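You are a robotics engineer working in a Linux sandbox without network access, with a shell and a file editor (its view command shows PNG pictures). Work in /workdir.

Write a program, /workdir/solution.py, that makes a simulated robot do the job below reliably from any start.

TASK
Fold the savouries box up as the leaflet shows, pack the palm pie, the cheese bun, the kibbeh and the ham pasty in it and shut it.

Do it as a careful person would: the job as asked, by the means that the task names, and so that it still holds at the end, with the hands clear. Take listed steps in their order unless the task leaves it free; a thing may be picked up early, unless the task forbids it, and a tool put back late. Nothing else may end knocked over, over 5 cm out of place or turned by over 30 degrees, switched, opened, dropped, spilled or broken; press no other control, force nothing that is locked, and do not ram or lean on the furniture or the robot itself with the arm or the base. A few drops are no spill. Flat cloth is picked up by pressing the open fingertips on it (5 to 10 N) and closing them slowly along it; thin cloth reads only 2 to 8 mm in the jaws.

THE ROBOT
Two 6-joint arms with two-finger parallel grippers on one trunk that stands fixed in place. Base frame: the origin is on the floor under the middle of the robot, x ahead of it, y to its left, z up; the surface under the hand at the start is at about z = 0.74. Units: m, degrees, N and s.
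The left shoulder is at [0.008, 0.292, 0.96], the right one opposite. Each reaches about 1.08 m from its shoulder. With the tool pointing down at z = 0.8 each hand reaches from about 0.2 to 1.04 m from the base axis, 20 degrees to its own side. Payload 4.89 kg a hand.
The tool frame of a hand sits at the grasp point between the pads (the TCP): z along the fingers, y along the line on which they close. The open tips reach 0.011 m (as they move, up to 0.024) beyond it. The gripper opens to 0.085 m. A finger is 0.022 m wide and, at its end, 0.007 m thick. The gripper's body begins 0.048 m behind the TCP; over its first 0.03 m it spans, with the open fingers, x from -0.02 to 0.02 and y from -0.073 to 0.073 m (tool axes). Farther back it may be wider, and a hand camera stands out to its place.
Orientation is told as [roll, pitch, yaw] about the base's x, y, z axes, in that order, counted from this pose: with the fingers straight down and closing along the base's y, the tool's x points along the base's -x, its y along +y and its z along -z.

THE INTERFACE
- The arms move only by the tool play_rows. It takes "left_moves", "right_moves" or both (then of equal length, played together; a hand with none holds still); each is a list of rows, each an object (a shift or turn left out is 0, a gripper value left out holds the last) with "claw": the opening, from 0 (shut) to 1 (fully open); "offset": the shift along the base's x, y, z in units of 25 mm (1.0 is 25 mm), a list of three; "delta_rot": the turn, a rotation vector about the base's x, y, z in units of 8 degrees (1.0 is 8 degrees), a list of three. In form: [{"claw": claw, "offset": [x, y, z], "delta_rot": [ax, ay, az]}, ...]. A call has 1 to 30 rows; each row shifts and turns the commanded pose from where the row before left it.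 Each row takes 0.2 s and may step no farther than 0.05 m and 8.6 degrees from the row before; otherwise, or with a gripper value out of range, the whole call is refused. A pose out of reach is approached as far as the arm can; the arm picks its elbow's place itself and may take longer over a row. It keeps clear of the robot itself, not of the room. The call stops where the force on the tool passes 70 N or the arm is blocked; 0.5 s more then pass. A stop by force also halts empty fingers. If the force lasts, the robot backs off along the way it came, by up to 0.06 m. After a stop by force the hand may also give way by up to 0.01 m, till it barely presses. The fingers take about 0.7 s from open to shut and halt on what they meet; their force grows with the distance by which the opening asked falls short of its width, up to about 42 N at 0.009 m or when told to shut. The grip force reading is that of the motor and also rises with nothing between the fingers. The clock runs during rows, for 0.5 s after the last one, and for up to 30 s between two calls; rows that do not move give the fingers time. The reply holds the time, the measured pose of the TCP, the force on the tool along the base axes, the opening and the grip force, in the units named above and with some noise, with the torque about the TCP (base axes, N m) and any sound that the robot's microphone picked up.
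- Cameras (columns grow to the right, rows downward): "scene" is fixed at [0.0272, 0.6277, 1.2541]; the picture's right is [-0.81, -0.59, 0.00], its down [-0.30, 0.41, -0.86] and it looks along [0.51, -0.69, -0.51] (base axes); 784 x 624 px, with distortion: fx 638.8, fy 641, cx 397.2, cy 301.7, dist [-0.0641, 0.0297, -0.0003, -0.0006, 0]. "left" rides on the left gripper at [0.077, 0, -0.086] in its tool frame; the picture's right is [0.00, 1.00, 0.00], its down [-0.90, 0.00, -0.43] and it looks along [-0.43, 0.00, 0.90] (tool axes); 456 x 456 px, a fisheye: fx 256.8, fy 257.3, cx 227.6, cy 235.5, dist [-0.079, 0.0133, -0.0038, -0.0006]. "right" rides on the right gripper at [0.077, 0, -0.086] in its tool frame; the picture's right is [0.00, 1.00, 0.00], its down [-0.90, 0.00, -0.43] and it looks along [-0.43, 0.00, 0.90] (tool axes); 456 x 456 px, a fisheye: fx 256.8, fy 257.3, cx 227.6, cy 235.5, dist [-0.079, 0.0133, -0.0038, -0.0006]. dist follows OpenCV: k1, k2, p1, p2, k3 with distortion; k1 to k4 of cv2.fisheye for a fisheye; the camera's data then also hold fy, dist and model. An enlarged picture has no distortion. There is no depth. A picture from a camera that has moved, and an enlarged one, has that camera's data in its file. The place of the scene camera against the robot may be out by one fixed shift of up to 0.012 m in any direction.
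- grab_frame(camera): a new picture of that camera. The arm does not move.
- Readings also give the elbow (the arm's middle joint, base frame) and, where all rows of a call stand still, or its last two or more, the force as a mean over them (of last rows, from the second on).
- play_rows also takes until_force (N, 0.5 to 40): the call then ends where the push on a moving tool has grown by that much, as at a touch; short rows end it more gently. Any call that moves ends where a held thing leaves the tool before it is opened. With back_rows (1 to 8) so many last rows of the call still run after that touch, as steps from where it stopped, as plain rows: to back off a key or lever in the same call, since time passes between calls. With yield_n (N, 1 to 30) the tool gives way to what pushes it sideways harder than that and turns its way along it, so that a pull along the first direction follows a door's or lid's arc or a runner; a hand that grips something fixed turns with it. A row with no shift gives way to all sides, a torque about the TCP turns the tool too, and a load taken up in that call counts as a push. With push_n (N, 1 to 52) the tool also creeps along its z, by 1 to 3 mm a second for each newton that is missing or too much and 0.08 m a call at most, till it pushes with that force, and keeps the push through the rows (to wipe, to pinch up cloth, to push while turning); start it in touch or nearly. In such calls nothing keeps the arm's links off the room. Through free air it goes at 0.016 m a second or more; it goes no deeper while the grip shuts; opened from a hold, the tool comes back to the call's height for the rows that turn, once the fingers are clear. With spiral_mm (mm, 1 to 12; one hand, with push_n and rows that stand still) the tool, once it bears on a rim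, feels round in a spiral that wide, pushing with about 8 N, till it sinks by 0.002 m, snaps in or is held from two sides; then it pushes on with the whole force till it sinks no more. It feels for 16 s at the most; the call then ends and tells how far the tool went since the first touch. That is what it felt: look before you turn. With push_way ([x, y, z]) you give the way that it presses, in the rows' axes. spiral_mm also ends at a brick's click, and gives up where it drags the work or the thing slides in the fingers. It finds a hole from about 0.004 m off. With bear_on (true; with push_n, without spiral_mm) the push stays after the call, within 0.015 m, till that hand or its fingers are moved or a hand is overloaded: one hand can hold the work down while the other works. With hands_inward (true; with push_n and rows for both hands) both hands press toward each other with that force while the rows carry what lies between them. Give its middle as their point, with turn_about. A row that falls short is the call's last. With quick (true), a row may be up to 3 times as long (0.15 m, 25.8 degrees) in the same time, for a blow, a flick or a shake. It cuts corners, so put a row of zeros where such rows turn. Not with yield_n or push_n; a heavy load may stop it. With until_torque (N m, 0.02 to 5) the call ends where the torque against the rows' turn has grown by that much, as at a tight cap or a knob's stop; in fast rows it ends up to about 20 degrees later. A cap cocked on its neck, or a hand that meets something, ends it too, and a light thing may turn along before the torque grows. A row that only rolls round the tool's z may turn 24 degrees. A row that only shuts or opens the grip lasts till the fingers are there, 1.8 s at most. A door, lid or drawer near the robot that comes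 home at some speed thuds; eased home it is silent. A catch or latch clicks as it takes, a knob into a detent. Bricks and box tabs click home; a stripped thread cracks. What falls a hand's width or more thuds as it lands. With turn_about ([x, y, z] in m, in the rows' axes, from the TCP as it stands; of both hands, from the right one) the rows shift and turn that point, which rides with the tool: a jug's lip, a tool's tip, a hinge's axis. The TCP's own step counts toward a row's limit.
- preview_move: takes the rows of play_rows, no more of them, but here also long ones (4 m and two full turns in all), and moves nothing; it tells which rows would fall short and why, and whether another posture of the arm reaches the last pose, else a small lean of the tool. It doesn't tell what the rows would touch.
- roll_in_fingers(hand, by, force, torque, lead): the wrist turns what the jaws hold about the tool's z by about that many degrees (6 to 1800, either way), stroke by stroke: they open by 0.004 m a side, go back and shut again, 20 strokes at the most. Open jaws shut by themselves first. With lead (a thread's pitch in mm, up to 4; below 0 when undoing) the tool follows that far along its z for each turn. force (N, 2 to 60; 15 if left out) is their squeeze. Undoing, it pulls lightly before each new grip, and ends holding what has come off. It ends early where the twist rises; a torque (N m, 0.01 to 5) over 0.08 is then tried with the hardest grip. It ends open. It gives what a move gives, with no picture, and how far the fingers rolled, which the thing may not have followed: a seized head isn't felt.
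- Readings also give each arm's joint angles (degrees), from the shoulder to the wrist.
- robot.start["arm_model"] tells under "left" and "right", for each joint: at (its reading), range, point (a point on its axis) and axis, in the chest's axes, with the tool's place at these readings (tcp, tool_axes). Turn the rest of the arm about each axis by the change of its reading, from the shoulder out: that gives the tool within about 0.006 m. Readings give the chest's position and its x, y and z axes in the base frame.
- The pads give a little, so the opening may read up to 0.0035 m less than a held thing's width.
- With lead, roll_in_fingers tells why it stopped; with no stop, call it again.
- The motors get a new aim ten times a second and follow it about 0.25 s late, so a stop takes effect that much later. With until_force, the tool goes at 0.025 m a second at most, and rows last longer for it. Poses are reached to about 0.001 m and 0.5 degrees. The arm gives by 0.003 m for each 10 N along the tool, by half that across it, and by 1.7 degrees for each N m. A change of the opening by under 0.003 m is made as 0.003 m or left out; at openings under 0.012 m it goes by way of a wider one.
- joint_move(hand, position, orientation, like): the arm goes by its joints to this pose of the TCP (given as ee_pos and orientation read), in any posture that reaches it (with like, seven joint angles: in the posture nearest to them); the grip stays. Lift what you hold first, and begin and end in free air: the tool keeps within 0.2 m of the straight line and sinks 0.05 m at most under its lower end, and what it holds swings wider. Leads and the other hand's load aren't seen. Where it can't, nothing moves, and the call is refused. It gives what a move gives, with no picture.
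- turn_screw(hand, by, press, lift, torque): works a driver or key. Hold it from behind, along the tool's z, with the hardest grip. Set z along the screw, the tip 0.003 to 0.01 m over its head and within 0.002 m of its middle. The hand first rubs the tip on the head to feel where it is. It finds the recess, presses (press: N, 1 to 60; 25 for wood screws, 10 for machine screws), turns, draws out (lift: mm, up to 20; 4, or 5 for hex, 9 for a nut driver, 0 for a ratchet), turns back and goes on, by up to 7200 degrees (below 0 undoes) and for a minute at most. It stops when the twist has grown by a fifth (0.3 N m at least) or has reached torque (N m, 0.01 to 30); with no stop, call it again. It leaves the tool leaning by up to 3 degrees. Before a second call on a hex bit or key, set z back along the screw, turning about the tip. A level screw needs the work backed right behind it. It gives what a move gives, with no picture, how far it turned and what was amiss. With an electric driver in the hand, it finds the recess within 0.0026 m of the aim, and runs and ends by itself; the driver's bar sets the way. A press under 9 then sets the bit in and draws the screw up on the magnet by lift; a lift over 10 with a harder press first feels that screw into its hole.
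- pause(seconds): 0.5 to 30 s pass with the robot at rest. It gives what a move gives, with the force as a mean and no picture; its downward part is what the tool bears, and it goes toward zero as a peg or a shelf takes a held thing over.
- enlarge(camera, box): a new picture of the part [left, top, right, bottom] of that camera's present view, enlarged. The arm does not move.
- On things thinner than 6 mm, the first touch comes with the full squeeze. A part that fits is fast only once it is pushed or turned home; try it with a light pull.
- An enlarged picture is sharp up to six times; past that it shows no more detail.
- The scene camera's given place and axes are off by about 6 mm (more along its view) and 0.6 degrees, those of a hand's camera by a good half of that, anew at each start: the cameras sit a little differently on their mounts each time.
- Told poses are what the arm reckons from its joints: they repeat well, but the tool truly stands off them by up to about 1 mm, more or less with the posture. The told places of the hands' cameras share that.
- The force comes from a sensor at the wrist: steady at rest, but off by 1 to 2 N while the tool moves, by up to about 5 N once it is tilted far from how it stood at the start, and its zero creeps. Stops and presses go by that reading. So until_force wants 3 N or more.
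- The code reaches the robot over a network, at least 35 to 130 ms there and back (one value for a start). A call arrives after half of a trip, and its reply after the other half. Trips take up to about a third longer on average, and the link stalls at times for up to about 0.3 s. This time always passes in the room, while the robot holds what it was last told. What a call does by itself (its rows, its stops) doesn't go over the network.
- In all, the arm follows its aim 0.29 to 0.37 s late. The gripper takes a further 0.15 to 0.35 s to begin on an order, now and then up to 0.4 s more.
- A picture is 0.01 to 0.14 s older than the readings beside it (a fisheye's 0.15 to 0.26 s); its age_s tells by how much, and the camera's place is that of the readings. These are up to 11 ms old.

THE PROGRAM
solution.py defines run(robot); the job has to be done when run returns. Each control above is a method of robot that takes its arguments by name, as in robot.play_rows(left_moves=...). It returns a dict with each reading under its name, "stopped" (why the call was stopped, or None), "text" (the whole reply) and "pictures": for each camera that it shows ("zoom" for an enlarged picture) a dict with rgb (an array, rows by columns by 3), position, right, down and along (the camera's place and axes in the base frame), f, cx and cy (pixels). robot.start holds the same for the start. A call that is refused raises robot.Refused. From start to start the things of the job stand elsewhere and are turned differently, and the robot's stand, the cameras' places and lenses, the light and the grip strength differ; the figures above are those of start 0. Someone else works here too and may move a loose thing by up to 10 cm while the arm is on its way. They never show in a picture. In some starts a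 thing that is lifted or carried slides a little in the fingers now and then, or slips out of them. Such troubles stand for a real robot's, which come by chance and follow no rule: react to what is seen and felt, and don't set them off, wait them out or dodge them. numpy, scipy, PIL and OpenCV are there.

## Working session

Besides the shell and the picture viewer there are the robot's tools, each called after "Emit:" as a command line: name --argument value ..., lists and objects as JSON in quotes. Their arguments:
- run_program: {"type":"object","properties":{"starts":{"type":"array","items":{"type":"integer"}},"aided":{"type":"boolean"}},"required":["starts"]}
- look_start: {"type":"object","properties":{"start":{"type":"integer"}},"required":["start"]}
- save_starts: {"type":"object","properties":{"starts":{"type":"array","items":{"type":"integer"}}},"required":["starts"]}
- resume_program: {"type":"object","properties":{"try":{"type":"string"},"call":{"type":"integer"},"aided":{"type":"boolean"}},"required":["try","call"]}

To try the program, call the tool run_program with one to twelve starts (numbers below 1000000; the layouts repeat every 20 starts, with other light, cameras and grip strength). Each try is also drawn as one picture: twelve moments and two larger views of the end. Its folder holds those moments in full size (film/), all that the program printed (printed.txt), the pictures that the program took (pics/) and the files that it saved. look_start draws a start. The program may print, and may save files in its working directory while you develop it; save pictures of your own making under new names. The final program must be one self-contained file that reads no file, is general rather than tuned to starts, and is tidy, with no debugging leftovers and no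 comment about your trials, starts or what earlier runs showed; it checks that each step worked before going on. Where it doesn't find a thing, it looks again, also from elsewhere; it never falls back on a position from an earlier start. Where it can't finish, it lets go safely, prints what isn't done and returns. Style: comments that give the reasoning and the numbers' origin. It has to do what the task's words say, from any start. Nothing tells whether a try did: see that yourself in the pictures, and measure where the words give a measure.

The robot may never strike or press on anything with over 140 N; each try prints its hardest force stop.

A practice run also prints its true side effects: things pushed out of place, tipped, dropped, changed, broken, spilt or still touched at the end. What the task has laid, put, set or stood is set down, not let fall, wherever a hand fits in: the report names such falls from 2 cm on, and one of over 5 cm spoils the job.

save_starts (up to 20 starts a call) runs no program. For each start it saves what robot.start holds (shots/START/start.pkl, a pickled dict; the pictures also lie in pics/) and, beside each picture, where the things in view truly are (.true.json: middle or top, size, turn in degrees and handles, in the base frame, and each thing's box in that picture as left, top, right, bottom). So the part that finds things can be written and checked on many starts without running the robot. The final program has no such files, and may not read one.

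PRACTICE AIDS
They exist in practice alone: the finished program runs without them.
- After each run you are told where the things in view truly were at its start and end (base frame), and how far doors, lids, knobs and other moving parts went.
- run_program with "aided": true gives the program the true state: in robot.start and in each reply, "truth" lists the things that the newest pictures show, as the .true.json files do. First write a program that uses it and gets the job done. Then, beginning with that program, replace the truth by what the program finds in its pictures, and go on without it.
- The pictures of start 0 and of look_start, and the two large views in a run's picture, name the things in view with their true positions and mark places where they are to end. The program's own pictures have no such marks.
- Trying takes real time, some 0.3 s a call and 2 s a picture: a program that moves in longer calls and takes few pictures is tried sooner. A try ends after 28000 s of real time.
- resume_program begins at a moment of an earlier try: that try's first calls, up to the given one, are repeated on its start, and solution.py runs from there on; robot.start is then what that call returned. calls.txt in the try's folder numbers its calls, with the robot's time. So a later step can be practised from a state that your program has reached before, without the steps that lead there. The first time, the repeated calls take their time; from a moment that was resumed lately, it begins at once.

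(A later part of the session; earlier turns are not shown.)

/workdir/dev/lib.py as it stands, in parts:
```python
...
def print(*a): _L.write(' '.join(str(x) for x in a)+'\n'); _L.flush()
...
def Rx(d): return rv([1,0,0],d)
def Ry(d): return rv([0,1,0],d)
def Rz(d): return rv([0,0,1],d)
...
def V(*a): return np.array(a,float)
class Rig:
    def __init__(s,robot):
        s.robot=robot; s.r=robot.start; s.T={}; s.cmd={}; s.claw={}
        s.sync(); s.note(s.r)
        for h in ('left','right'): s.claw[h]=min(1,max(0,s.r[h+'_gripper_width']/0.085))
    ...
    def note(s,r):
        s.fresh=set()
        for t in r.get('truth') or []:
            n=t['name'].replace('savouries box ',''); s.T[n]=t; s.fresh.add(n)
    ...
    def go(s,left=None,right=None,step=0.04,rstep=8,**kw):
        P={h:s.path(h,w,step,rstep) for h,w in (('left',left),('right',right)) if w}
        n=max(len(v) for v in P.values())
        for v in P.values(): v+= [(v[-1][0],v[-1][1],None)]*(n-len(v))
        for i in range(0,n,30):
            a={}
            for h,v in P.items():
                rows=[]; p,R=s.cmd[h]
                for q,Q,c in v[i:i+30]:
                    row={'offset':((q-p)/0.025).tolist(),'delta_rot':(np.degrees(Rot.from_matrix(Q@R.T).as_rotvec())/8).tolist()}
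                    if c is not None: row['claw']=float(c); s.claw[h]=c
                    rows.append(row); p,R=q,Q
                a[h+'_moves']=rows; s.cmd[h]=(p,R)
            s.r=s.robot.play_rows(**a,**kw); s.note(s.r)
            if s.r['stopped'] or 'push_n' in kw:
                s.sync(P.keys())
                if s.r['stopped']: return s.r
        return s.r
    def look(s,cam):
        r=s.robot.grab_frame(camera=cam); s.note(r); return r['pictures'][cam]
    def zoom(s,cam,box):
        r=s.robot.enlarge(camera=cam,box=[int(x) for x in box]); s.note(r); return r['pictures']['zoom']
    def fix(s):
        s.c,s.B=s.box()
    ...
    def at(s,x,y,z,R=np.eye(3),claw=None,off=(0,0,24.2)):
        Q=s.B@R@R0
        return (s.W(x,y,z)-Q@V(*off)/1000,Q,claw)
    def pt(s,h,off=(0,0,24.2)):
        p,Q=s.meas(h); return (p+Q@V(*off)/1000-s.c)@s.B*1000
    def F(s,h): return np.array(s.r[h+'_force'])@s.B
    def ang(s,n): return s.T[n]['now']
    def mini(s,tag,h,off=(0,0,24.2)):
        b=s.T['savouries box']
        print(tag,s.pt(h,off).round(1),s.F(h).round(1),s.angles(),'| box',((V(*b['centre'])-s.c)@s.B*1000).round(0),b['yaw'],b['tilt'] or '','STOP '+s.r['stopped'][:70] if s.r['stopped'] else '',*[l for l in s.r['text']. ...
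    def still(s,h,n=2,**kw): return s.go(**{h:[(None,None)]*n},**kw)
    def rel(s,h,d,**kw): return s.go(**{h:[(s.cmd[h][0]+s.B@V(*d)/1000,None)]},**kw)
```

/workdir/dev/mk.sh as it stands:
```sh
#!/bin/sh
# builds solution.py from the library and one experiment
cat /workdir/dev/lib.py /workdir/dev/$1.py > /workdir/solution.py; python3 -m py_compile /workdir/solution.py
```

```bash
cd /workdir; d=$(ls -d runs/* | tail -1); cat $d/log.txt
```

```text
pad table [-141.2   29.6    2.4] [-1.3  0.6 -0.2]  | box [0. 0. 1.] -4.0  STOP stopped in row 4 (left hand): the force on the tool changed by as much
edge [-137.    29.4    2.3] [-0.4  0.7 -1.1]  | box [1. 0. 1.] -4.0  STOP stopped in row 4 (left hand): the force on the tool changed by as much
  up [-130.    29.4   16.8] [-1.   0.2 -1.6] LS=1 | box [1. 0. 1.] -4.0  
  still [-130.    29.4   16.8] [-1.   0.  -1.6] LS=1 | box [1. 0. 1.] -4.0  
end [-130.2   29.3   46.5] [-0.8  0.1 -1.3] LS=1 | box [1. 0. 1.] -4.0  
back table [-141.4   30.3   -0. ] [-1.3  0.1 -0.9] LS=1 | box [1. 1. 1.] -3.0  STOP stopped in row 6 (left hand): the force on the tool changed by as much
edge [-140.9   30.8   -0.2] [-0.5 -0.7 -0.1] LS=1 | box [1. 1. 1.] -3.0  STOP stopped in row 1 (left hand): the force on the tool changed by as much
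  up [-133.9   30.7   13.7] [-0.3  0.3 -1.4] LS=1 | box [1. 1. 1.] -3.0  
  still [-134.1   30.6   13.6] [-0.7  0.4 -1.3] LS=1 | box [1. 1. 1.] -3.0  
end [-133.2   30.3   43.1] [-0.9 -0.2 -0.7] LS=1 | box [1. 1. 1.] -3.0  
narrow table [-140.6   29.4   -0.2] [-0.3  0.2 -0.4] LS=1 | box [1. 1. 1.] -3.0  STOP stopped in row 6 (left hand): the force on the tool changed by as much
edge [-138.3   29.4   -0.1] [-0.8 -0.4 -0.8] LS=1 | box [1. 1. 1.] -3.0  STOP stopped in row 4 (left hand): the force on the tool changed by as much
  up [-130.8   29.7   14. ] [-0.4 -0.3 -0.2] LS=1 | box [1. 1. 1.] -3.0  
  still [-131.    29.7   14. ] [-0.2 -0.4 -0.5] LS=1 | box [1. 1. 1.] -3.0  
end [-131.8   29.5   43.4] [-0.5 -0.4 -1. ] LS=1 | box [1. 1. 1.] -3.0  
```

```bash
cd /workdir; cat > dev/e3.py <<'E'
def run(robot):
    g=Rig(robot); g.fix(); I=np.eye(3)
    g.go(left=[g.at(-160,30,60,I,0)],right=[g.at(50,-20,60,I,0)])
    g.go(right=[g.at(50,-20,6)])
    g.still('right',3,push_n=40,bear_on=True)
    g.look('scene')
    for name,R,claw,off in (('pad',Rz(90)@Rx(-6),0.7,(0,29.8,19)),('back',Rz(90)@Rx(-10),0,(0,-7,24.2))):
        g.go(left=[g.at(-145,20,30,R,claw,off)]); g.still('left',1); g.go(left=[g.at(-141,20,7,R,claw,off)])
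        g.go(left=[g.at(-141,20,-6,R,claw,off)],step=0.002,until_force=4); g.mini(name+f" table w={g.r['left_gripper_width']}",'left',off)
        f0=g.F('left')[0]
        g.rel('left',(7,0,0),step=0.003)
        for i in range(8):
            if g.F('left')[0]<f0-7: break
            g.rel('left',(1.5,0,0))
        g.mini('edge','left',off)
        g.zoom('left',[150,200,400,400])
        for i in range(8):
            g.rel('left',(0.2+0.15*i,0,2)); g.mini('  up','left',off)
            if i==2: g.zoom('left',[150,200,400,400]); g.look('scene')
            if g.F('left')[0]>f0-1.5 and g.ang('left side')<3: break
        if g.ang('left side')>6:
            g.rel('left',(-8,0,0)); g.mini('off','left',off)
            g.go(left=[g.at(-145,20,40,I,0),g.at(-120,20,40,I,0),g.at(-120,20,3,I,0)]); g.mini('flat','left')
        g.rel('left',(0,0,30))
E
dev/mk.sh e3
```

```text
(no output)
```

Emit:
run_program --starts '[1]' --aided true

```text
start 1: the program ran to its end; ended at 50 s after 41 calls; force stops 0; side effects: pp box is still touched; picture: runs/010_start1/film.png
truly, at the start (base frame, m): savouries box middle [0.422, 0.183, 0.741], turned -4.0 degrees; palm pie middle [0.463, -0.229, 0.758], turned 45.0 degrees; savouries box inside top [0.422, 0.185, 0.743], turned -4.0 degrees; cheese bun middle [0.523, -0.17, 0.758], turned 45.0 degrees; kibbeh middle [0.404, -0.169, 0.758], turned 125.0 degrees; ham pasty middle [0.464, -0.11, 0.755], turned 145.0 degrees; savouries box leaflet middle [0.73, 0.177, 0.873], turned -88.0 degrees; savouries box right back ear middle [0.537, 0.284, 0.741], turned to 0.0 degrees (shut 90.0, open 0.0); savouries box right side middle [0.53, 0.176, 0.741], turned to -0.0 degrees (shut 90.0, open 0.0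); savouries box right lid wing middle [0.533, 0.391, 0.741], turned to 0.0 degrees (shut 90.0, open 0.0); small baking tray middle [0.464, -0.169, 0.744], turned 45.0 degrees; savouries box right front ear middle [0.523, 0.069, 0.741], turned to -0.0 degrees (shut 90.0, open 0.0); savouries box back wall middle [0.429, 0.291, 0.741], turned to -0.0 degrees (shut 90.0, open 0.0); savouries box lid middle [0.435, 0.394, 0.741], turned to 0.0 degrees (shut 90.0, open 0.0); savouries box front wall middle [0.416, 0.075, 0.741], turned to -0.0 degrees (shut 90.0, open 0.0); savouries box wall top middle [0.414, 0.045, 0.741], turned to -0.0 degrees (shut 90.0, open 0.0)
truly, at the end (base frame, m): savouries box middle [0.424, 0.185, 0.741], turned -4.0 degrees; palm pie middle [0.463, -0.229, 0.758], turned 45.0 degrees; savouries box inside top [0.424, 0.186, 0.743], turned -4.0 degrees; cheese bun middle [0.523, -0.17, 0.758], turned 45.0 degrees; kibbeh middle [0.404, -0.169, 0.758], turned 125.0 degrees; ham pasty middle [0.464, -0.11, 0.755], turned 145.0 degrees; savouries box right side middle [0.532, 0.178, 0.741], turned to 0.0 degrees (shut 90.0, open 0.0); savouries box left side middle [0.316, 0.192, 0.742], turned to 0.4 degrees (shut 90.0, open 0.0); savouries box front wall middle [0.417, 0.077, 0.742], turned to 0.0 degrees (shut 90.0, open 0.0); savouries box right front ear middle [0.525, 0.07, 0.742], turned to 0.0 degrees (shut 90.0, open 0.0); savouries box left back ear middle [0.323, 0.299, 0.742], turned to 0.0 degrees (shut 90.0, open 0.0); savouries box wall top middle [0.415, 0.047, 0.742], turned to -0.0 degrees (shut 90.0, open 0.0); savouries box back wall middle [0.431, 0.293, 0.741], turned to 0.0 degrees (shut 90.0, open 0.0); savouries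 box right back ear middle [0.539, 0.285, 0.741], turned to 0.0 degrees (shut 90.0, open 0.0); savouries box left front ear middle [0.309, 0.084, 0.742], turned to -0.0 degrees (shut 90.0, open 0.0); savouries box inner wall middle [0.413, 0.017, 0.742], turned to -0.0 degrees (shut 90.0, open 0.0)
truly, parts that move: savouries box right back ear turns from 90 (shut) to 0 (open) degrees: 0 at the start, 0 to 0 on the way, 0 at the end; savouries box right side turns from 90 (shut) to 0 (open) degrees: -0 at the start, -0 to -0 on the way, 0 at the end; savouries box right lid wing turns from 90 (shut) to 0 (open) degrees: 0 at the start, 0 to 0 on the way, 0 at the end; savouries box right front ear turns from 90 (shut) to 0 (open) degrees: -0 at the start, -0 to -0 on the way, 0 at the end; savouries box back wall turns from 90 (shut) to 0 (open) degrees: -0 at the start, -0 to -0 on the way, 0 at the end; savouries box lid turns from 90 (shut) to 0 (open) degrees: 0 at the start, 0 to 0 on the way, 0 at the end; savouries box front wall turns from 90 (shut) to 0 (open) degrees: -0 at the start, -0 to -0 on the way, 0 at the end; savouries box wall top turns from 90 (shut) to 0 (open) degrees: -0 at the start, -0 to -0 on the way, -0 at the end
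```

```bash
cd /workdir; d=$(ls -d runs/* | tail -1); cat $d/log.txt; ls $d/pics | grep zoom.png
```

```text
pad table w=0.0592 [-139.9   19.2    0.5] [-0.2  0.5 -0.4]  | box [1. 1. 1.] -4.0  STOP stopped in row 6 (left hand): the force on the tool changed by as much
edge [-132.4   19.5    0.2] [-7.9  1.4 -0.8]  | box [1. 1. 1.] -4.0  
  up [-132.4   19.3    1.7] [-8.7  1.6 -1.4] LS=2 | box [1. 1. 1.] -4.0  
  up [-132.    19.5    3.3] [-9.1  2.2 -0.9] LS=3 | box [1. 1. 1.] -4.0  
  up [-131.7   19.8    5.2] [-9.1  2.2 -1.5] LS=5 | box [1. 1. 1.] -4.0  
  up [-131.4   19.9    7.3] [-8.4  1.9 -2.2] LS=8 | box [1. 1. 1.] -4.0  
  up [-130.7   20.1    9.8] [-9.2  1.4 -2.9] LS=10 | box [1. 1. 1.] -4.0  
  up [-130.3   20.    11.1] [-9.9  3.6 -2.7] LS=12 | box [2. 1. 1.] -4.0  
  up [-129.6   20.    13.1] [-10.8   1.9  -2.2] LS=14 | box [2. 1. 1.] -4.0  
  up [-128.7   20.4   15.3] [-11.1   1.7  -1.8] LS=16 | box [2. 1. 1.] -4.0  
off [-131.9   19.    16.2] [-0.2  0.8 -1.3] LS=1 | box [2. 1. 1.] -4.0  
flat [-120.9   20.2    2.8] [ 0.1 -0.3  0.6]  | box [2. 1. 1.] -4.0  
back table w=0.0 [-138.9   16.6   29.7] [-0.7  0.4 -1.2]  | box [2. 1. 1.] -4.0  
edge [-119.6   16.7   29. ] [-0.6  0.2 -0.9]  | box [2. 2. 1.] -4.0  
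  up [-119.2   16.6   31.5] [-1.   0.1 -1.3]  | box [2. 2. 1.] -4.0  
015_zoom.png
019_zoom.png
046_zoom.png
```

```bash
cd /workdir; python3 - <<'E'
s=open('dev/lib.py').read()
s=s.replace("""'STOP '+s.r['stopped'][:70] if s.r['stopped'] else '',*[l for l in s.r['text'].split('\\n') if 'sound' in l or 'click' in l])""",""")""")
s=s.replace("""            s.r=s.robot.play_rows(**a,**kw); s.note(s.r)
""","""            s.r=s.robot.play_rows(**a,**kw); s.note(s.r); s.calls+=1
            for l in s.r['text'].split('\\n'):
                if not l.startswith(('clock','left_','right_','chest','left joints allow','right joints allow')) and 'changed by as much' not in l and l.strip(): print('   !',l[:230])
""")
s=s.replace("s.robot=robot;","s.robot=robot; s.calls=0;")
open('dev/lib.py','w').write(s)
E
cat > dev/e4.py <<'E'
def run(robot):
    g=Rig(robot); g.fix(); I=np.eye(3)
    g.go(left=[g.at(-160,30,60,I,0)],right=[g.at(60,-20,60,I,0)])
    g.go(right=[g.at(60,-20,6)])
    g.still('right',3,push_n=35,bear_on=True)
    g.look('scene')
    R,claw,off=Rz(-90)@Rx(6),0.55,(0,-23.4,20.5)
    A=lambda x,z:g.at(x,20,z,R,claw,off)
    g.go(left=[A(-145,30)]); g.still('left',1); g.go(left=[A(-141,7)])
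    g.go(left=[A(-141,-6)],step=0.002,until_force=4); g.mini(f"table w={g.r['left_gripper_width']}",'left',off)
    z0=g.pt('left',off)[2]
    g.go(left=[A(-130,z0)],step=0.003); g.mini('edge','left',off)
    def arc(a,sq,dz=0):
        a=np.radians(a); return A(-81.6-(53.4-sq)*np.cos(a)-1.5*np.sin(a),z0+(53.4-sq)*np.sin(a)+dz)
    g.go(left=[arc(a,5) for a in range(3,31,3)]); g.mini('30','left',off)
    g.go(left=[arc(a,4) for a in range(35,46,5)]); g.mini('45','left',off)
    g.go(left=[arc(a,3) for a in range(50,61,5)]); g.mini('60','left',off)
    g.go(left=[A(-95,40)],step=0.005); g.mini('75','left',off)
    g.go(left=[A(-84,38)],step=0.005); g.mini('90','left',off)
    g.still('left',3); g.mini('90 still','left',off)
    g.go(left=[A(-100,36)],step=0.005); g.mini(' back','left',off)
    g.go(left=[A(-112,30)],step=0.005); g.mini(' back','left',off)
    g.go(left=[A(-128,18)],step=0.005); g.mini(' back','left',off)
    g.look('scene')
    for x,z in ((-66,36),(-52,24),(-46,12)):
        g.go(left=[A(-112,28),A(-100,34),A(-84,38),A(x,z)],step=0.008); g.mini('fold','left',off)
        g.go(left=[A(-84,38),A(-100,34),A(-120,25)],step=0.008); g.mini(' back','left',off)
        g.note(robot.pause(seconds=4)); g.mini(' 4 s','left',off)
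    g.look('scene')
E
dev/mk.sh e4
```

```text
(no output)
```

Emit:
run_program --starts '[1]' --aided true

```text
start 1: the program ran to its end; ended at 63 s after 29 calls; force stops 0; side effects: pp box is still touched; picture: runs/011_start1/film.png
truly, at the start (base frame, m): savouries box middle [0.422, 0.183, 0.741], turned -4.0 degrees; palm pie middle [0.463, -0.229, 0.758], turned 45.0 degrees; savouries box inside top [0.422, 0.185, 0.743], turned -4.0 degrees; cheese bun middle [0.523, -0.17, 0.758], turned 45.0 degrees; kibbeh middle [0.404, -0.169, 0.758], turned 125.0 degrees; ham pasty middle [0.464, -0.11, 0.755], turned 145.0 degrees; savouries box leaflet middle [0.73, 0.177, 0.873], turned -88.0 degrees; savouries box right back ear middle [0.537, 0.284, 0.741], turned to 0.0 degrees (shut 90.0, open 0.0); savouries box right side middle [0.53, 0.176, 0.741], turned to -0.0 degrees (shut 90.0, open 0.0); savouries box right lid wing middle [0.533, 0.391, 0.741], turned to 0.0 degrees (shut 90.0, open 0.0); small baking tray middle [0.464, -0.169, 0.744], turned 45.0 degrees; savouries box right front ear middle [0.523, 0.069, 0.741], turned to -0.0 degrees (shut 90.0, open 0.0); savouries box back wall middle [0.429, 0.291, 0.741], turned to -0.0 degrees (shut 90.0, open 0.0); savouries box lid middle [0.435, 0.394, 0.741], turned to 0.0 degrees (shut 90.0, open 0.0); savouries box front wall middle [0.416, 0.075, 0.741], turned to -0.0 degrees (shut 90.0, open 0.0); savouries box wall top middle [0.414, 0.045, 0.741], turned to -0.0 degrees (shut 90.0, open 0.0)
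truly, at the end (base frame, m): savouries box middle [0.426, 0.185, 0.741], turned -4.0 degrees; palm pie middle [0.463, -0.229, 0.758], turned 45.0 degrees; savouries box inside top [0.426, 0.187, 0.743], turned -4.0 degrees; cheese bun middle [0.523, -0.17, 0.758], turned 45.0 degrees; kibbeh middle [0.404, -0.169, 0.758], turned 125.0 degrees; ham pasty middle [0.464, -0.11, 0.755], turned 145.0 degrees; savouries box left side middle [0.318, 0.192, 0.742], turned to 0.0 degrees (shut 90.0, open 0.0); savouries box right side middle [0.534, 0.177, 0.742], turned to 0.0 degrees (shut 90.0, open 0.0); savouries box left back ear middle [0.326, 0.3, 0.742], turned to 0.0 degrees (shut 90.0, open 0.0); savouries box right front ear middle [0.526, 0.07, 0.742], turned to 0.0 degrees (shut 90.0, open 0.0); savouries box front wall middle [0.419, 0.077, 0.742], turned to 0.0 degrees (shut 90.0, open 0.0); savouries box left front ear middle [0.311, 0.085, 0.742], turned to 0.0 degrees (shut 90.0, open 0.0); savouries box wall top middle [0.416, 0.047, 0.742], turned to -0.0 degrees (shut 90.0, open 0.0); savouries box right back ear middle [0.541, 0.285, 0.742], turned to 0.0 degrees (shut 90.0, open 0.0); savouries box back wall middle [0.434, 0.293, 0.742], turned to 0.0 degrees (shut 90.0, open 0.0); savouries box inner wall middle [0.414, 0.018, 0.742], turned to -0.0 degrees (shut 90.0, open 0.0)
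truly, parts that move: savouries box right back ear turns from 90 (shut) to 0 (open) degrees: 0 at the start, 0 to 0 on the way, 0 at the end; savouries box right side turns from 90 (shut) to 0 (open) degrees: -0 at the start, -0 to -0 on the way, 0 at the end; savouries box right lid wing turns from 90 (shut) to 0 (open) degrees: 0 at the start, 0 to 0 on the way, 0 at the end; savouries box right front ear turns from 90 (shut) to 0 (open) degrees: -0 at the start, -0 to -0 on the way, 0 at the end; savouries box back wall turns from 90 (shut) to 0 (open) degrees: -0 at the start, -0 to -0 on the way, 0 at the end; savouries box lid turns from 90 (shut) to 0 (open) degrees: 0 at the start, 0 to 0 on the way, 0 at the end; savouries box front wall turns from 90 (shut) to 0 (open) degrees: -0 at the start, -0 to -0 on the way, 0 at the end; savouries box wall top turns from 90 (shut) to 0 (open) degrees: -0 at the start, -0 to -0 on the way, -0 at the end
```

```bash
cd /workdir; d=$(ls -d runs/* | tail -1); cat $d/log.txt
```

```text
table w=0.0473 [-140.5   19.9    1.6] [-0.4  0.3 -0.6]  | box [1. 1. 1.] -4.0 
edge [-132.3   20.1    1.4] [-5.8  0.6 -0.4]  | box [1. 1. 1.] -4.0 
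30 [-124.4   20.    25.3] [-0.9  0.5 -0.8]  | box [1. 1. 1.] -4.0 
45 [-117.8   20.1   36.1] [-1.2  0.2 -0.4]  | box [1. 1. 1.] -4.0 
60 [-108.1   19.7   44.8] [-0.7  0.3 -1.4]  | box [1. 1. 1.] -4.0 
75 [-94.8  19.8  39.5] [-0.5  0.5 -1.2]  | box [1. 1. 1.] -4.0 
90 [-83.8  19.8  37.8] [-0.5  0.7 -1.2]  | box [1. 1. 1.] -4.0 
90 still [-83.8  19.9  37.8] [-0.6  0.4 -1. ]  | box [2. 1. 1.] -4.0 
 back [-99.6  20.2  35.5] [-0.4  0.8 -1.1]  | box [2. 1. 1.] -4.0 
 back [-111.9   20.1   29.5] [-0.2  0.4 -0.7]  | box [2. 1. 1.] -4.0 
 back [-127.7   20.2   17.8] [-0.6  0.5 -0.5]  | box [2. 1. 1.] -4.0 
fold [-66.2  19.9  35.5] [-1.1  0.3 -0.8]  | box [2. 1. 1.] -4.0 
 back [-120.6   20.5   24.5] [-0.3  0.5 -0.7]  | box [2. 1. 1.] -4.0 
 4 s [-120.6   20.5   24.5] [-0.3  0.5 -0.7]  | box [2. 1. 1.] -4.0 
fold [-53.5  19.8  26.3] [-11.6  -0.2   8.5]  | box [2. 1. 1.] -4.0 
 back [-120.5   20.2   24.6] [-0.8  0.  -1.1]  | box [2. 2. 1.] -4.0 
 4 s [-120.5   20.2   24.6] [-0.8  0.  -1.1]  | box [2. 2. 1.] -4.0 
fold [-50.9  18.5  21.9] [-30.7   0.6  28.4]  | box [4. 2. 1.] -4.0 
 back [-120.7   20.7   24.1] [-0.4  0.1 -1. ]  | box [4. 2. 1.] -4.0 
 4 s [-120.7   20.7   24.1] [-0.4  0.1 -1. ]  | box [4. 2. 1.] -4.0 
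```

```bash
cd /workdir; cat > dev/e4.py <<'E'
def run(robot):
    g=Rig(robot); g.fix(); I=np.eye(3)
    H=Rz(-90)@Ry(25)
    print(g.at(0,0,0,H)[1])
    g.go(left=[g.at(-160,30,60,I,0)],right=[g.at(0,-55,60,Rx(25),0)])
    g.go(right=[g.at(0,-55,9,Rx(25))])
    g.still('right',3,push_n=35,push_way=[0,0,-1],bear_on=True); g.mini('hold','right')
    g.look('scene')
    R,claw,off=Rz(-90)@Rx(6),0.55,(0,-23.6,21.4)
    A=lambda x,z:g.at(x,40,z,R,claw,off)
    g.go(left=[A(-145,30)]); g.still('left',1); g.go(left=[A(-141,7)])
    g.go(left=[A(-141,-6)],step=0.002,until_force=4); g.mini(f"table w={g.r['left_gripper_width']}",'left',off)
    z0=g.pt('left',off)[2]
    g.go(left=[A(-127.5,z0)],step=0.003); g.mini('edge','left',off)
    def arc(a,sq,dz=0):
        a=np.radians(a); return A(-81.6-(53.4-sq)*np.cos(a)-1.5*np.sin(a),z0+53.4*np.sin(a)+dz)
    g.go(left=[arc(a,7.5) for a in np.arange(1.5,21.1,1.5)]); g.mini('21','left',off)
    if g.ang('left side')<10: return
    g.go(left=[arc(a,6) for a in range(24,31,3)]); g.mini('30','left',off)
    g.go(left=[arc(a,4) for a in range(35,46,5)]); g.mini('45','left',off)
    g.go(left=[arc(a,3,-2) for a in range(50,61,5)]); g.mini('60','left',off)
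    g.go(left=[A(-95,40)],step=0.005); g.mini('75','left',off)
    g.go(left=[A(-84,38)],step=0.005); g.mini('90','left',off)
    g.still('left',3); g.mini('90 still','left',off)
    g.go(left=[A(-100,36)],step=0.005); g.mini(' back','left',off)
    g.go(left=[A(-112,30)],step=0.005); g.mini(' back','left',off)
    g.go(left=[A(-128,18)],step=0.005); g.mini(' back','left',off)
    g.look('scene')
    for x,z in ((-66,36),(-52,24)):
        g.go(left=[A(-112,28),A(-100,34),A(-84,38),A(x,z)],step=0.008); g.mini('fold','left',off)
        g.go(left=[A(-84,38),A(-100,34),A(-120,25)],step=0.008); g.mini(' back','left',off)
        g.note(robot.pause(seconds=4)); g.mini(' 4 s','left',off)
    g.look('scene')
E
dev/mk.sh e4
```

```text
(no output)
```

Emit:
run_program --starts '[1]' --aided true

```text
start 1: the program ran to its end; ended at 20 s after 10 calls; force stops 0; side effects: pp box is still touched; picture: runs/012_start1/film.png
truly, at the start (base frame, m): savouries box middle [0.422, 0.183, 0.741], turned -4.0 degrees; palm pie middle [0.463, -0.229, 0.758], turned 45.0 degrees; savouries box inside top [0.422, 0.185, 0.743], turned -4.0 degrees; cheese bun middle [0.523, -0.17, 0.758], turned 45.0 degrees; kibbeh middle [0.404, -0.169, 0.758], turned 125.0 degrees; ham pasty middle [0.464, -0.11, 0.755], turned 145.0 degrees; savouries box leaflet middle [0.73, 0.177, 0.873], turned -88.0 degrees; savouries box right back ear middle [0.537, 0.284, 0.741], turned to 0.0 degrees (shut 90.0, open 0.0); savouries box right side middle [0.53, 0.176, 0.741], turned to -0.0 degrees (shut 90.0, open 0.0); savouries box right lid wing middle [0.533, 0.391, 0.741], turned to 0.0 degrees (shut 90.0, open 0.0); small baking tray middle [0.464, -0.169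, 0.744], turned 45.0 degrees; savouries box right front ear middle [0.523, 0.069, 0.741], turned to -0.0 degrees (shut 90.0, open 0.0); savouries box back wall middle [0.429, 0.291, 0.741], turned to -0.0 degrees (shut 90.0, open 0.0); savouries box lid middle [0.435, 0.394, 0.741], turned to 0.0 degrees (shut 90.0, open 0.0); savouries box front wall middle [0.416, 0.075, 0.741], turned to -0.0 degrees (shut 90.0, open 0.0); savouries box wall top middle [0.414, 0.045, 0.741], turned to -0.0 degrees (shut 90.0, open 0.0)
truly, at the end (base frame, m): savouries box middle [0.425, 0.184, 0.741], turned -4.0 degrees; palm pie middle [0.463, -0.229, 0.758], turned 45.0 degrees; savouries box inside top [0.425, 0.185, 0.743], turned -4.0 degrees; cheese bun middle [0.523, -0.17, 0.758], turned 45.0 degrees; kibbeh middle [0.404, -0.169, 0.758], turned 125.0 degrees; ham pasty middle [0.464, -0.11, 0.755], turned 145.0 degrees; savouries box front wall middle [0.417, 0.076, 0.742], turned to 0.0 degrees (shut 90.0, open 0.0); savouries box left side middle [0.317, 0.191, 0.742], turned to 0.1 degrees (shut 90.0, open 0.0); savouries box wall top middle [0.415, 0.046, 0.742], turned to -0.0 degrees (shut 90.0, open 0.0); savouries box left back ear middle [0.325, 0.299, 0.742], turned to 0.0 degrees (shut 90.0, open 0.0); savouries box inner wall middle [0.413, 0.016, 0.742], turned to -0.0 degrees (shut 90.0, open 0.0); savouries box left front ear middle [0.309, 0.084, 0.742], turned to 0.0 degrees (shut 90.0, open 0.0); savouries box right front ear middle [0.525, 0.068, 0.742], turned to 0.0 degrees (shut 90.0, open 0.0); savouries box right side middle [0.533, 0.176, 0.742], turned to 0.0 degrees (shut 90.0, open 0.0); savouries box back wall middle [0.433, 0.292, 0.741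], turned to 0.0 degrees (shut 90.0, open 0.0); savouries box left lid wing middle [0.343, 0.405, 0.742], turned to 0.0 degrees (shut 90.0, open 0.0)
truly, parts that move: savouries box right back ear turns from 90 (shut) to 0 (open) degrees: 0 at the start, 0 to 0 on the way, 0 at the end; savouries box right side turns from 90 (shut) to 0 (open) degrees: -0 at the start, -0 to -0 on the way, 0 at the end; savouries box right lid wing turns from 90 (shut) to 0 (open) degrees: 0 at the start, 0 to 0 on the way, 0 at the end; savouries box right front ear turns from 90 (shut) to 0 (open) degrees: -0 at the start, -0 to -0 on the way, 0 at the end; savouries box back wall turns from 90 (shut) to 0 (open) degrees: -0 at the start, -0 to -0 on the way, 0 at the end; savouries box lid turns from 90 (shut) to 0 (open) degrees: 0 at the start, 0 to 0 on the way, 0 at the end; savouries box front wall turns from 90 (shut) to 0 (open) degrees: -0 at the start, -0 to -0 on the way, 0 at the end; savouries box wall top turns from 90 (shut) to 0 (open) degrees: -0 at the start, -0 to -0 on the way, -0 at the end
```

```bash
cd /workdir; d=$(ls -d runs/* | tail -1); cat $d/log.txt
```

```text
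[[ 0.0632  0.9976  0.0295]
 [ 0.9041 -0.0698  0.4216]
 [ 0.4226  0.     -0.9063]]
hold [  0.5 -55.    3.3] [-3.8 -3.8 27.2]  | box [0. 0. 1.] -4.0 
table w=0.0473 [-140.2   39.3    0.6] [-0.2  0.8 -0.7]  | box [1. 0. 1.] -4.0 
edge [-130.9   39.8    0. ] [-10.2   1.7   1.1]  | box [2. 0. 1.] -4.0 
21 [-124.7   39.9   19.8] [-0.9  0.5  0.1]  | box [3. 1. 1.] -4.0 
```

```bash
cd /workdir; cat > dev/e5.py <<'E'
def run(robot):
    g=Rig(robot); g.fix(); I=np.eye(3)
    g.go(left=[g.at(-160,30,60,I,0)],right=[g.at(20,-55,60,Rx(15),0)])
    g.go(right=[g.at(20,-55,9,Rx(15))])
    g.still('right',5,push_n=40,push_way=[0,0,-1],bear_on=True); g.mini('hold','right')
    g.look('scene')
    for name,t,claw,dz,nr in (('slow',6,0.55,1.4,1),('fast',6,0.55,1.4,3),('fast tilt 3',3,0.95,1.4,3),('fast tilt 15',15,0.55,1.4,3)):
        R=Rz(-90)@Rx(t); off=(0,-claw*42.6,21.4 if claw<0.6 else 13)
        A=lambda x,z:g.at(x,40,z,R,claw,off)
        g.go(left=[A(-142,12)]); 
        g.go(left=[A(-141,-6)],step=0.003,until_force=4); z0=g.pt('left',off)[2]; g.mini(name,'left',off)
        bx=((V(*g.T['savouries box']['centre'])-g.c)@g.B*1000)[0]
        def arc(a,sq):
            a=np.radians(a); return A(bx-81.6-(53.4-sq)*np.cos(a),z0+53.4*np.sin(a))
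        g.go(left=[arc(0,6.5)],step=0.004); g.mini(' edge','left',off)
        a=0
        while a<17:
            g.go(left=[arc(a+1.5*(i+1),6.5) for i in range(nr)]); a+=1.5*nr
            print('    ',a,g.pt('left',off)[[0,2]].round(1),g.F('left')[[0,2]].round(1),g.ang('left side'))
            if g.ang('left side')<a-5: break
        g.rel('left',(-12,0,3)); 
        if g.ang('left side')>0.6:
            g.go(left=[A(-140,25),A(-122,15),A(-122,2.0)]); g.rel('left',(0,0,10)); print('  flat',g.ang('left side'))
E
dev/mk.sh e5
```

```text
(no output)
```

Emit:
run_program --starts '[1]' --aided true

```text
start 1: the program ran to its end; ended at 58 s after 40 calls; force stops 0; side effects: pp box is still touched; picture: runs/013_start1/film.png
truly, at the start (base frame, m): savouries box middle [0.422, 0.183, 0.741], turned -4.0 degrees; palm pie middle [0.463, -0.229, 0.758], turned 45.0 degrees; savouries box inside top [0.422, 0.185, 0.743], turned -4.0 degrees; cheese bun middle [0.523, -0.17, 0.758], turned 45.0 degrees; kibbeh middle [0.404, -0.169, 0.758], turned 125.0 degrees; ham pasty middle [0.464, -0.11, 0.755], turned 145.0 degrees; savouries box leaflet middle [0.73, 0.177, 0.873], turned -88.0 degrees; savouries box right back ear middle [0.537, 0.284, 0.741], turned to 0.0 degrees (shut 90.0, open 0.0); savouries box right side middle [0.53, 0.176, 0.741], turned to -0.0 degrees (shut 90.0, open 0.0); savouries box right lid wing middle [0.533, 0.391, 0.741], turned to 0.0 degrees (shut 90.0, open 0.0); small baking tray middle [0.464, -0.169, 0.744], turned 45.0 degrees; savouries box right front ear middle [0.523, 0.069, 0.741], turned to -0.0 degrees (shut 90.0, open 0.0); savouries box back wall middle [0.429, 0.291, 0.741],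 turned to -0.0 degrees (shut 90.0, open 0.0); savouries box lid middle [0.435, 0.394, 0.741], turned to 0.0 degrees (shut 90.0, open 0.0); savouries box front wall middle [0.416, 0.075, 0.741], turned to -0.0 degrees (shut 90.0, open 0.0); savouries box wall top middle [0.414, 0.045, 0.741], turned to -0.0 degrees (shut 90.0, open 0.0)
truly, at the end (base frame, m): savouries box middle [0.426, 0.185, 0.741], turned -4.0 degrees; palm pie middle [0.463, -0.229, 0.758], turned 45.0 degrees; savouries box inside top [0.426, 0.186, 0.743], turned -4.0 degrees; cheese bun middle [0.523, -0.17, 0.758], turned 45.0 degrees; kibbeh middle [0.404, -0.169, 0.758], turned 125.0 degrees; ham pasty middle [0.464, -0.11, 0.755], turned 145.0 degrees; savouries box front wall middle [0.417, 0.077, 0.742], turned to 0.0 degrees (shut 90.0, open 0.0); savouries box left side middle [0.318, 0.193, 0.742], turned to 0.1 degrees (shut 90.0, open 0.0); savouries box wall top middle [0.415, 0.047, 0.742], turned to -0.0 degrees (shut 90.0, open 0.0); savouries box left back ear middle [0.326, 0.3, 0.742], turned to 0.0 degrees (shut 90.0, open 0.0); savouries box right front ear middle [0.525, 0.069, 0.742], turned to 0.0 degrees (shut 90.0, open 0.0); savouries box inner wall middle [0.413, 0.017, 0.742], turned to -0.0 degrees (shut 90.0, open 0.0); savouries box right side middle [0.534, 0.176, 0.742], turned to 0.0 degrees (shut 90.0, open 0.0); savouries box left front ear middle [0.31, 0.086, 0.742], turned to 0.0 degrees (shut 90.0, open 0.0); savouries box back wall middle [0.434, 0.292, 0.741], turned to 0.0 degrees (shut 90.0, open 0.0); savouries box left lid wing middle [0.345, 0.406, 0.742], turned to 0.0 degrees (shut 90.0, open 0.0)
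truly, parts that move: savouries box right back ear turns from 90 (shut) to 0 (open) degrees: 0 at the start, 0 to 0 on the way, 0 at the end; savouries box right side turns from 90 (shut) to 0 (open) degrees: -0 at the start, -0 to -0 on the way, 0 at the end; savouries box right lid wing turns from 90 (shut) to 0 (open) degrees: 0 at the start, 0 to 0 on the way, 0 at the end; savouries box right front ear turns from 90 (shut) to 0 (open) degrees: -0 at the start, -0 to -0 on the way, 0 at the end; savouries box back wall turns from 90 (shut) to 0 (open) degrees: -0 at the start, -0 to -0 on the way, 0 at the end; savouries box lid turns from 90 (shut) to 0 (open) degrees: 0 at the start, 0 to 0 on the way, 0 at the end; savouries box front wall turns from 90 (shut) to 0 (open) degrees: -0 at the start, -0 to -0 on the way, 0 at the end; savouries box wall top turns from 90 (shut) to 0 (open) degrees: -0 at the start, -0 to -0 on the way, -0 at the end
```

```bash
cd /workdir; d=$(ls -d runs/* | tail -1); cat $d/log.txt
```

```text
hold [ 19.6 -55.1   2.8] [-7.4 -8.1 39.5]  | box [0. 0. 1.] -4.0 
slow [-141.4   39.3    0.4] [-0.7  0.1 -0.4]  | box [1. 0. 1.] -4.0 
 edge [-131.4   40.1    0.4] [-11.6   1.6   3.5]  | box [1. 1. 1.] -4.0 
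     1.5 [-131.4    0.5] [-9.7 -1. ] 0.0
     3.0 [-131.2    2. ] [-9.9 -1.4] 1.8
     4.5 [-130.9    3.2] [-9.8 -1.5] 3.1
     6.0 [-130.8    4.6] [-9.6 -1.8] 4.6
     7.5 [-130.8    5.9] [-9.5 -1.5] 6.0
     9.0 [-130.2    7.9] [-9.6 -1.8] 8.1
     10.5 [-130.     8.8] [-8.6 -2.5] 9.1
     12.0 [-129.6    9.5] [-9.1 -2.5] 9.9
     13.5 [-129.2   11.2] [-9.  -2.1] 11.5
     15.0 [-125.9   14.2] [-0.5 -0.7] 0.1
fast [-141.4   40.3    0.4] [-0.1  0.7 -0.6]  | box [2. 1. 1.] -4.0 
 edge [-130.    39.5    0.3] [-9.9 -0.1  1.3]  | box [3. 1. 1.] -4.0 
     4.5 [-129.9    3.7] [-9.4 -2.1] 3.5
     9.0 [-129.4    8. ] [-9.3 -2.8] 8.2
     13.5 [-128.5   11.7] [-8.1 -3.1] 12.4
     18.0 [-124.6   16.7] [-1.3 -1.7] 0.1
fast tilt 3 [-141.6   39.6   -0.3] [-0.4 -0.5  0. ]  | box [3. 1. 1.] -4.0 
 edge [-129.6   40.1   -1. ] [-10.7   0.6   0.2]  | box [3. 1. 1.] -4.0 
     4.5 [-129.1    3.1] [-8.1 -2. ] 4.3
     9.0 [-128.6    7.2] [-8.8 -1.8] 8.8
     13.5 [-127.9   10.8] [-8.3 -2.6] 12.7
     18.0 [-124.    16.4] [-1.3 -1.2] 0.1
   ! left hand out of reach, approached as far as the arm can: row 2 (row 2: the arm would meet the robot's body; short by 0.011 m and 5.0 degrees)
fast tilt 15 [-133.2   40.8    6.7] [-1.4  0.8 -0.8]  | box [4. 1. 1.] -4.0 
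 edge [-116.8   40.4   19.5] [-1.   0.4 -1.3]  | box [4. 1. 1.] -4.0 
     4.5 [-117.1   22.8] [-1.  -1.4] 0.1
     9.0 [-115.9   27.2] [-0.8 -1.5] 0.1
```

```bash
cd /workdir; python3 - <<'E'
s=open('dev/e4.py').read()
s=s.replace("    print(g.at(0,0,0,H)[1])\n","")
s=s.replace("g.still('right',3,push_n=35","g.still('right',5,push_n=45")
s=s.replace("A(-127.5,z0)","A(-126,z0)").replace("arc(a,7.5) for a in np.arange(1.5,21.1,1.5)","arc(a,min(11,9+a/4)) for a in np.arange(1.5,21.1,1.5)").replace("arc(a,6) for a in range(24,31,3)","arc(a,11-(a-21)/3) for a in range(24,31,3)").replace("arc(a,4) for","arc(a,6) for").replace("arc(a,3,-2)","arc(a,4,-2)")
open('dev/e4.py','w').write(s)
E
dev/mk.sh e4
```

```text
(no output)
```

Emit:
run_program --starts '[1]' --aided true

```text
start 1: the program ran to its end; ended at 54 s after 27 calls; force stops 0; side effects: pp box is still touched; picture: runs/014_start1/film.png
truly, at the start (base frame, m): savouries box middle [0.422, 0.183, 0.741], turned -4.0 degrees; palm pie middle [0.463, -0.229, 0.758], turned 45.0 degrees; savouries box inside top [0.422, 0.185, 0.743], turned -4.0 degrees; cheese bun middle [0.523, -0.17, 0.758], turned 45.0 degrees; kibbeh middle [0.404, -0.169, 0.758], turned 125.0 degrees; ham pasty middle [0.464, -0.11, 0.755], turned 145.0 degrees; savouries box leaflet middle [0.73, 0.177, 0.873], turned -88.0 degrees; savouries box right back ear middle [0.537, 0.284, 0.741], turned to 0.0 degrees (shut 90.0, open 0.0); savouries box right side middle [0.53, 0.176, 0.741], turned to -0.0 degrees (shut 90.0, open 0.0); savouries box right lid wing middle [0.533, 0.391, 0.741], turned to 0.0 degrees (shut 90.0, open 0.0); small baking tray middle [0.464, -0.169, 0.744], turned 45.0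 degrees; savouries box right front ear middle [0.523, 0.069, 0.741], turned to -0.0 degrees (shut 90.0, open 0.0); savouries box back wall middle [0.429, 0.291, 0.741], turned to -0.0 degrees (shut 90.0, open 0.0); savouries box lid middle [0.435, 0.394, 0.741], turned to 0.0 degrees (shut 90.0, open 0.0); savouries box front wall middle [0.416, 0.075, 0.741], turned to -0.0 degrees (shut 90.0, open 0.0); savouries box wall top middle [0.414, 0.045, 0.741], turned to -0.0 degrees (shut 90.0, open 0.0)
truly, at the end (base frame, m): savouries box middle [0.425, 0.184, 0.741], turned -4.0 degrees; palm pie middle [0.463, -0.229, 0.758], turned 45.0 degrees; savouries box inside top [0.425, 0.186, 0.743], turned -4.0 degrees; cheese bun middle [0.523, -0.17, 0.758], turned 45.0 degrees; kibbeh middle [0.404, -0.169, 0.758], turned 125.0 degrees; ham pasty middle [0.464, -0.11, 0.755], turned 145.0 degrees; savouries box front wall middle [0.417, 0.076, 0.742], turned to 0.0 degrees (shut 90.0, open 0.0); savouries box left side middle [0.317, 0.192, 0.743], turned to 3.6 degrees (shut 90.0, open 0.0); savouries box wall top middle [0.415, 0.046, 0.742], turned to -0.0 degrees (shut 90.0, open 0.0); savouries box left back ear middle [0.325, 0.299, 0.743], turned to 0.0 degrees (shut 90.0, open 0.0); savouries box inner wall middle [0.413, 0.017, 0.742], turned to -0.0 degrees (shut 90.0, open 0.0); savouries box left front ear middle [0.31, 0.084, 0.743], turned to 0.0 degrees (shut 90.0, open 0.0); savouries box right front ear middle [0.525, 0.069, 0.742], turned to 0.0 degrees (shut 90.0, open 0.0); savouries box right side middle [0.533, 0.176, 0.742], turned to 0.0 degrees (shut 90.0, open 0.0); savouries box back wall middle [0.433, 0.292, 0.741], turned to 0.0 degrees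 (shut 90.0, open 0.0); savouries box left lid wing middle [0.343, 0.405, 0.742], turned to 0.0 degrees (shut 90.0, open 0.0)
truly, parts that move: savouries box right back ear turns from 90 (shut) to 0 (open) degrees: 0 at the start, 0 to 0 on the way, 0 at the end; savouries box right side turns from 90 (shut) to 0 (open) degrees: -0 at the start, -0 to -0 on the way, 0 at the end; savouries box right lid wing turns from 90 (shut) to 0 (open) degrees: 0 at the start, 0 to 0 on the way, 0 at the end; savouries box right front ear turns from 90 (shut) to 0 (open) degrees: -0 at the start, -0 to -0 on the way, 0 at the end; savouries box back wall turns from 90 (shut) to 0 (open) degrees: -0 at the start, -0 to -0 on the way, 0 at the end; savouries box lid turns from 90 (shut) to 0 (open) degrees: 0 at the start, 0 to 0 on the way, 0 at the end; savouries box front wall turns from 90 (shut) to 0 (open) degrees: -0 at the start, -0 to -0 on the way, 0 at the end; savouries box wall top turns from 90 (shut) to 0 (open) degrees: -0 at the start, -0 to -0 on the way, -0 at the end
```

```bash
cd /workdir; d=$(ls -d runs/* | tail -1); cat $d/log.txt
```

```text
hold [  0.6 -54.8   2.9] [-7.1 -6.1 44.5]  | box [0. 0. 1.] -4.0 
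table w=0.0473 [-139.4   39.3    0.8] [-0.9  0.1 -0.4]  | box [1. 0. 1.] -4.0 
edge [-130.9   40.7    0.1] [-12.5   0.4   1.9]  | box [2. 0. 1.] -4.0 
21 [-126.3   41.    18.3] [-10.5   2.6  -1.2] LS=20 | box [3. 0. 1.] -4.0 
30 [-122.4   40.4   27.4] [-0.6  0.3 -1.3] LS=4 | box [3. 1. 1.] -4.0 
45 [-117.    40.3   38.5] [-0.7  0.4 -1.8] LS=4 | box [3. 1. 1.] -4.0 
60 [-108.    40.3   44.7] [-0.5  0.7 -1.3] LS=4 | box [3. 1. 1.] -4.0 
75 [-95.2  39.8  40. ] [-1.6  0.6 -0.6] LS=4 | box [3. 1. 1.] -4.0 
90 [-84.2  40.4  37.4] [-0.9  0.9 -1.1] LS=4 | box [3. 1. 1.] -4.0 
90 still [-84.2  40.4  37.4] [-0.9  0.8 -1.1] LS=4 | box [3. 1. 1.] -4.0 
 back [-100.5   40.3   35.6] [-0.3  0.6 -0.7] LS=4 | box [3. 1. 1.] -4.0 
 back [-112.3   40.3   29.5] [-0.6  0.8 -0.6] LS=4 | box [3. 1. 1.] -4.0 
 back [-128.3   40.2   17.8] [-0.6  0.6 -0.4] LS=4 | box [3. 1. 1.] -4.0 
fold [-66.2  40.2  35.1] [-1.   0.2 -1. ] LS=4 | box [3. 1. 1.] -4.0 
 back [-120.9   40.6   24.6] [-0.5 -0.  -0.6] LS=4 | box [3. 1. 1.] -4.0 
 4 s [-120.9   40.6   24.6] [-0.5 -0.  -0.6] LS=4 | box [3. 1. 1.] -4.0 
fold [-52.5  40.6  23.5] [-0.8  0.5 -0.9] LS=4 | box [3. 1. 1.] -4.0 
 back [-120.7   40.4   25. ] [-0.4  0.3 -0.2] LS=4 | box [3. 1. 1.] -4.0 
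 4 s [-120.7   40.4   25. ] [-0.4  0.3 -0.2] LS=4 | box [3. 1. 1.] -4.0 
```

```bash
cd /workdir; cat > dev/e4.py <<'E'
def run(robot):
    g=Rig(robot); g.fix(); I=np.eye(3)
    g.go(left=[g.at(-160,30,60,I,0)],right=[g.at(0,-55,60,Rx(25),0)])
    g.go(right=[g.at(0,-55,9,Rx(25))])
    g.still('right',5,push_n=45,push_way=[0,0,-1],bear_on=True); g.mini('hold','right')
    g.look('scene')
    R,claw,off=Rz(-90)@Rx(6),0.55,(0,-23.6,21.4)
    A=lambda x,z:g.at(x,40,z,R,claw,off)
    g.go(left=[A(-145,30)]); g.go(left=[A(-141,7),A(-141,3),A(-141,-0.7),A(-141,-0.7),A(-135,-0.7),A(-129,-0.7),A(-124,-0.7)]); g.mini('edge','left',off)
    x0,_,z0=g.pt('left',off); sq=-124-x0; hx=x0+53.4
    def arc(a,sq,dz=0):
        a=np.radians(a); return A(hx-(53.4-sq)*np.cos(a),z0+(53.4-sq*0.8)*np.sin(a)+dz+min(1.5,a*20))
    g.go(left=[arc(a,sq+min(2,a/5)) for a in np.arange(2,22.1,2)]); g.mini('22','left',off)
    if g.ang('left side')<10: return
    g.go(left=[arc(a,sq+2) for a in range(25,41,3)]); g.mini('40','left',off)
    if g.ang('left side')<30: return
    g.go(left=[arc(a,sq+2) for a in range(44,53,4)]); g.mini('52','left',off)
    g.go(left=[A(-125,42),A(-130,25),A(-132,10)],step=0.008); g.mini('released','left',off)
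    g.go(left=[A(-125,20),A(-112,32),A(-95,38)],step=0.005); g.mini('75','left',off)
    g.go(left=[A(-81,38)],step=0.005); g.mini('90','left',off)
    g.still('left',3); g.mini('90 still','left',off)
    g.go(left=[A(-90,38)],step=0.005); g.mini(' back','left',off)
    g.go(left=[A(-100,36)],step=0.005); g.mini(' back','left',off)
    g.go(left=[A(-125,25)],step=0.005); g.mini(' back','left',off)
    g.look('scene')
    for x,z in ((-66,36),(-58,30),(-50,24)):
        g.go(left=[A(-100,34),A(-84,38),A(x,z)],step=0.008); g.mini('fold','left',off)
        g.go(left=[A(-84,38),A(-110,34)],step=0.008); g.mini(' back','left',off)
        g.note(robot.pause(seconds=3)); g.mini(' 3 s','left',off)
    g.look('scene')
E
dev/mk.sh e4
```

```text
(no output)
```

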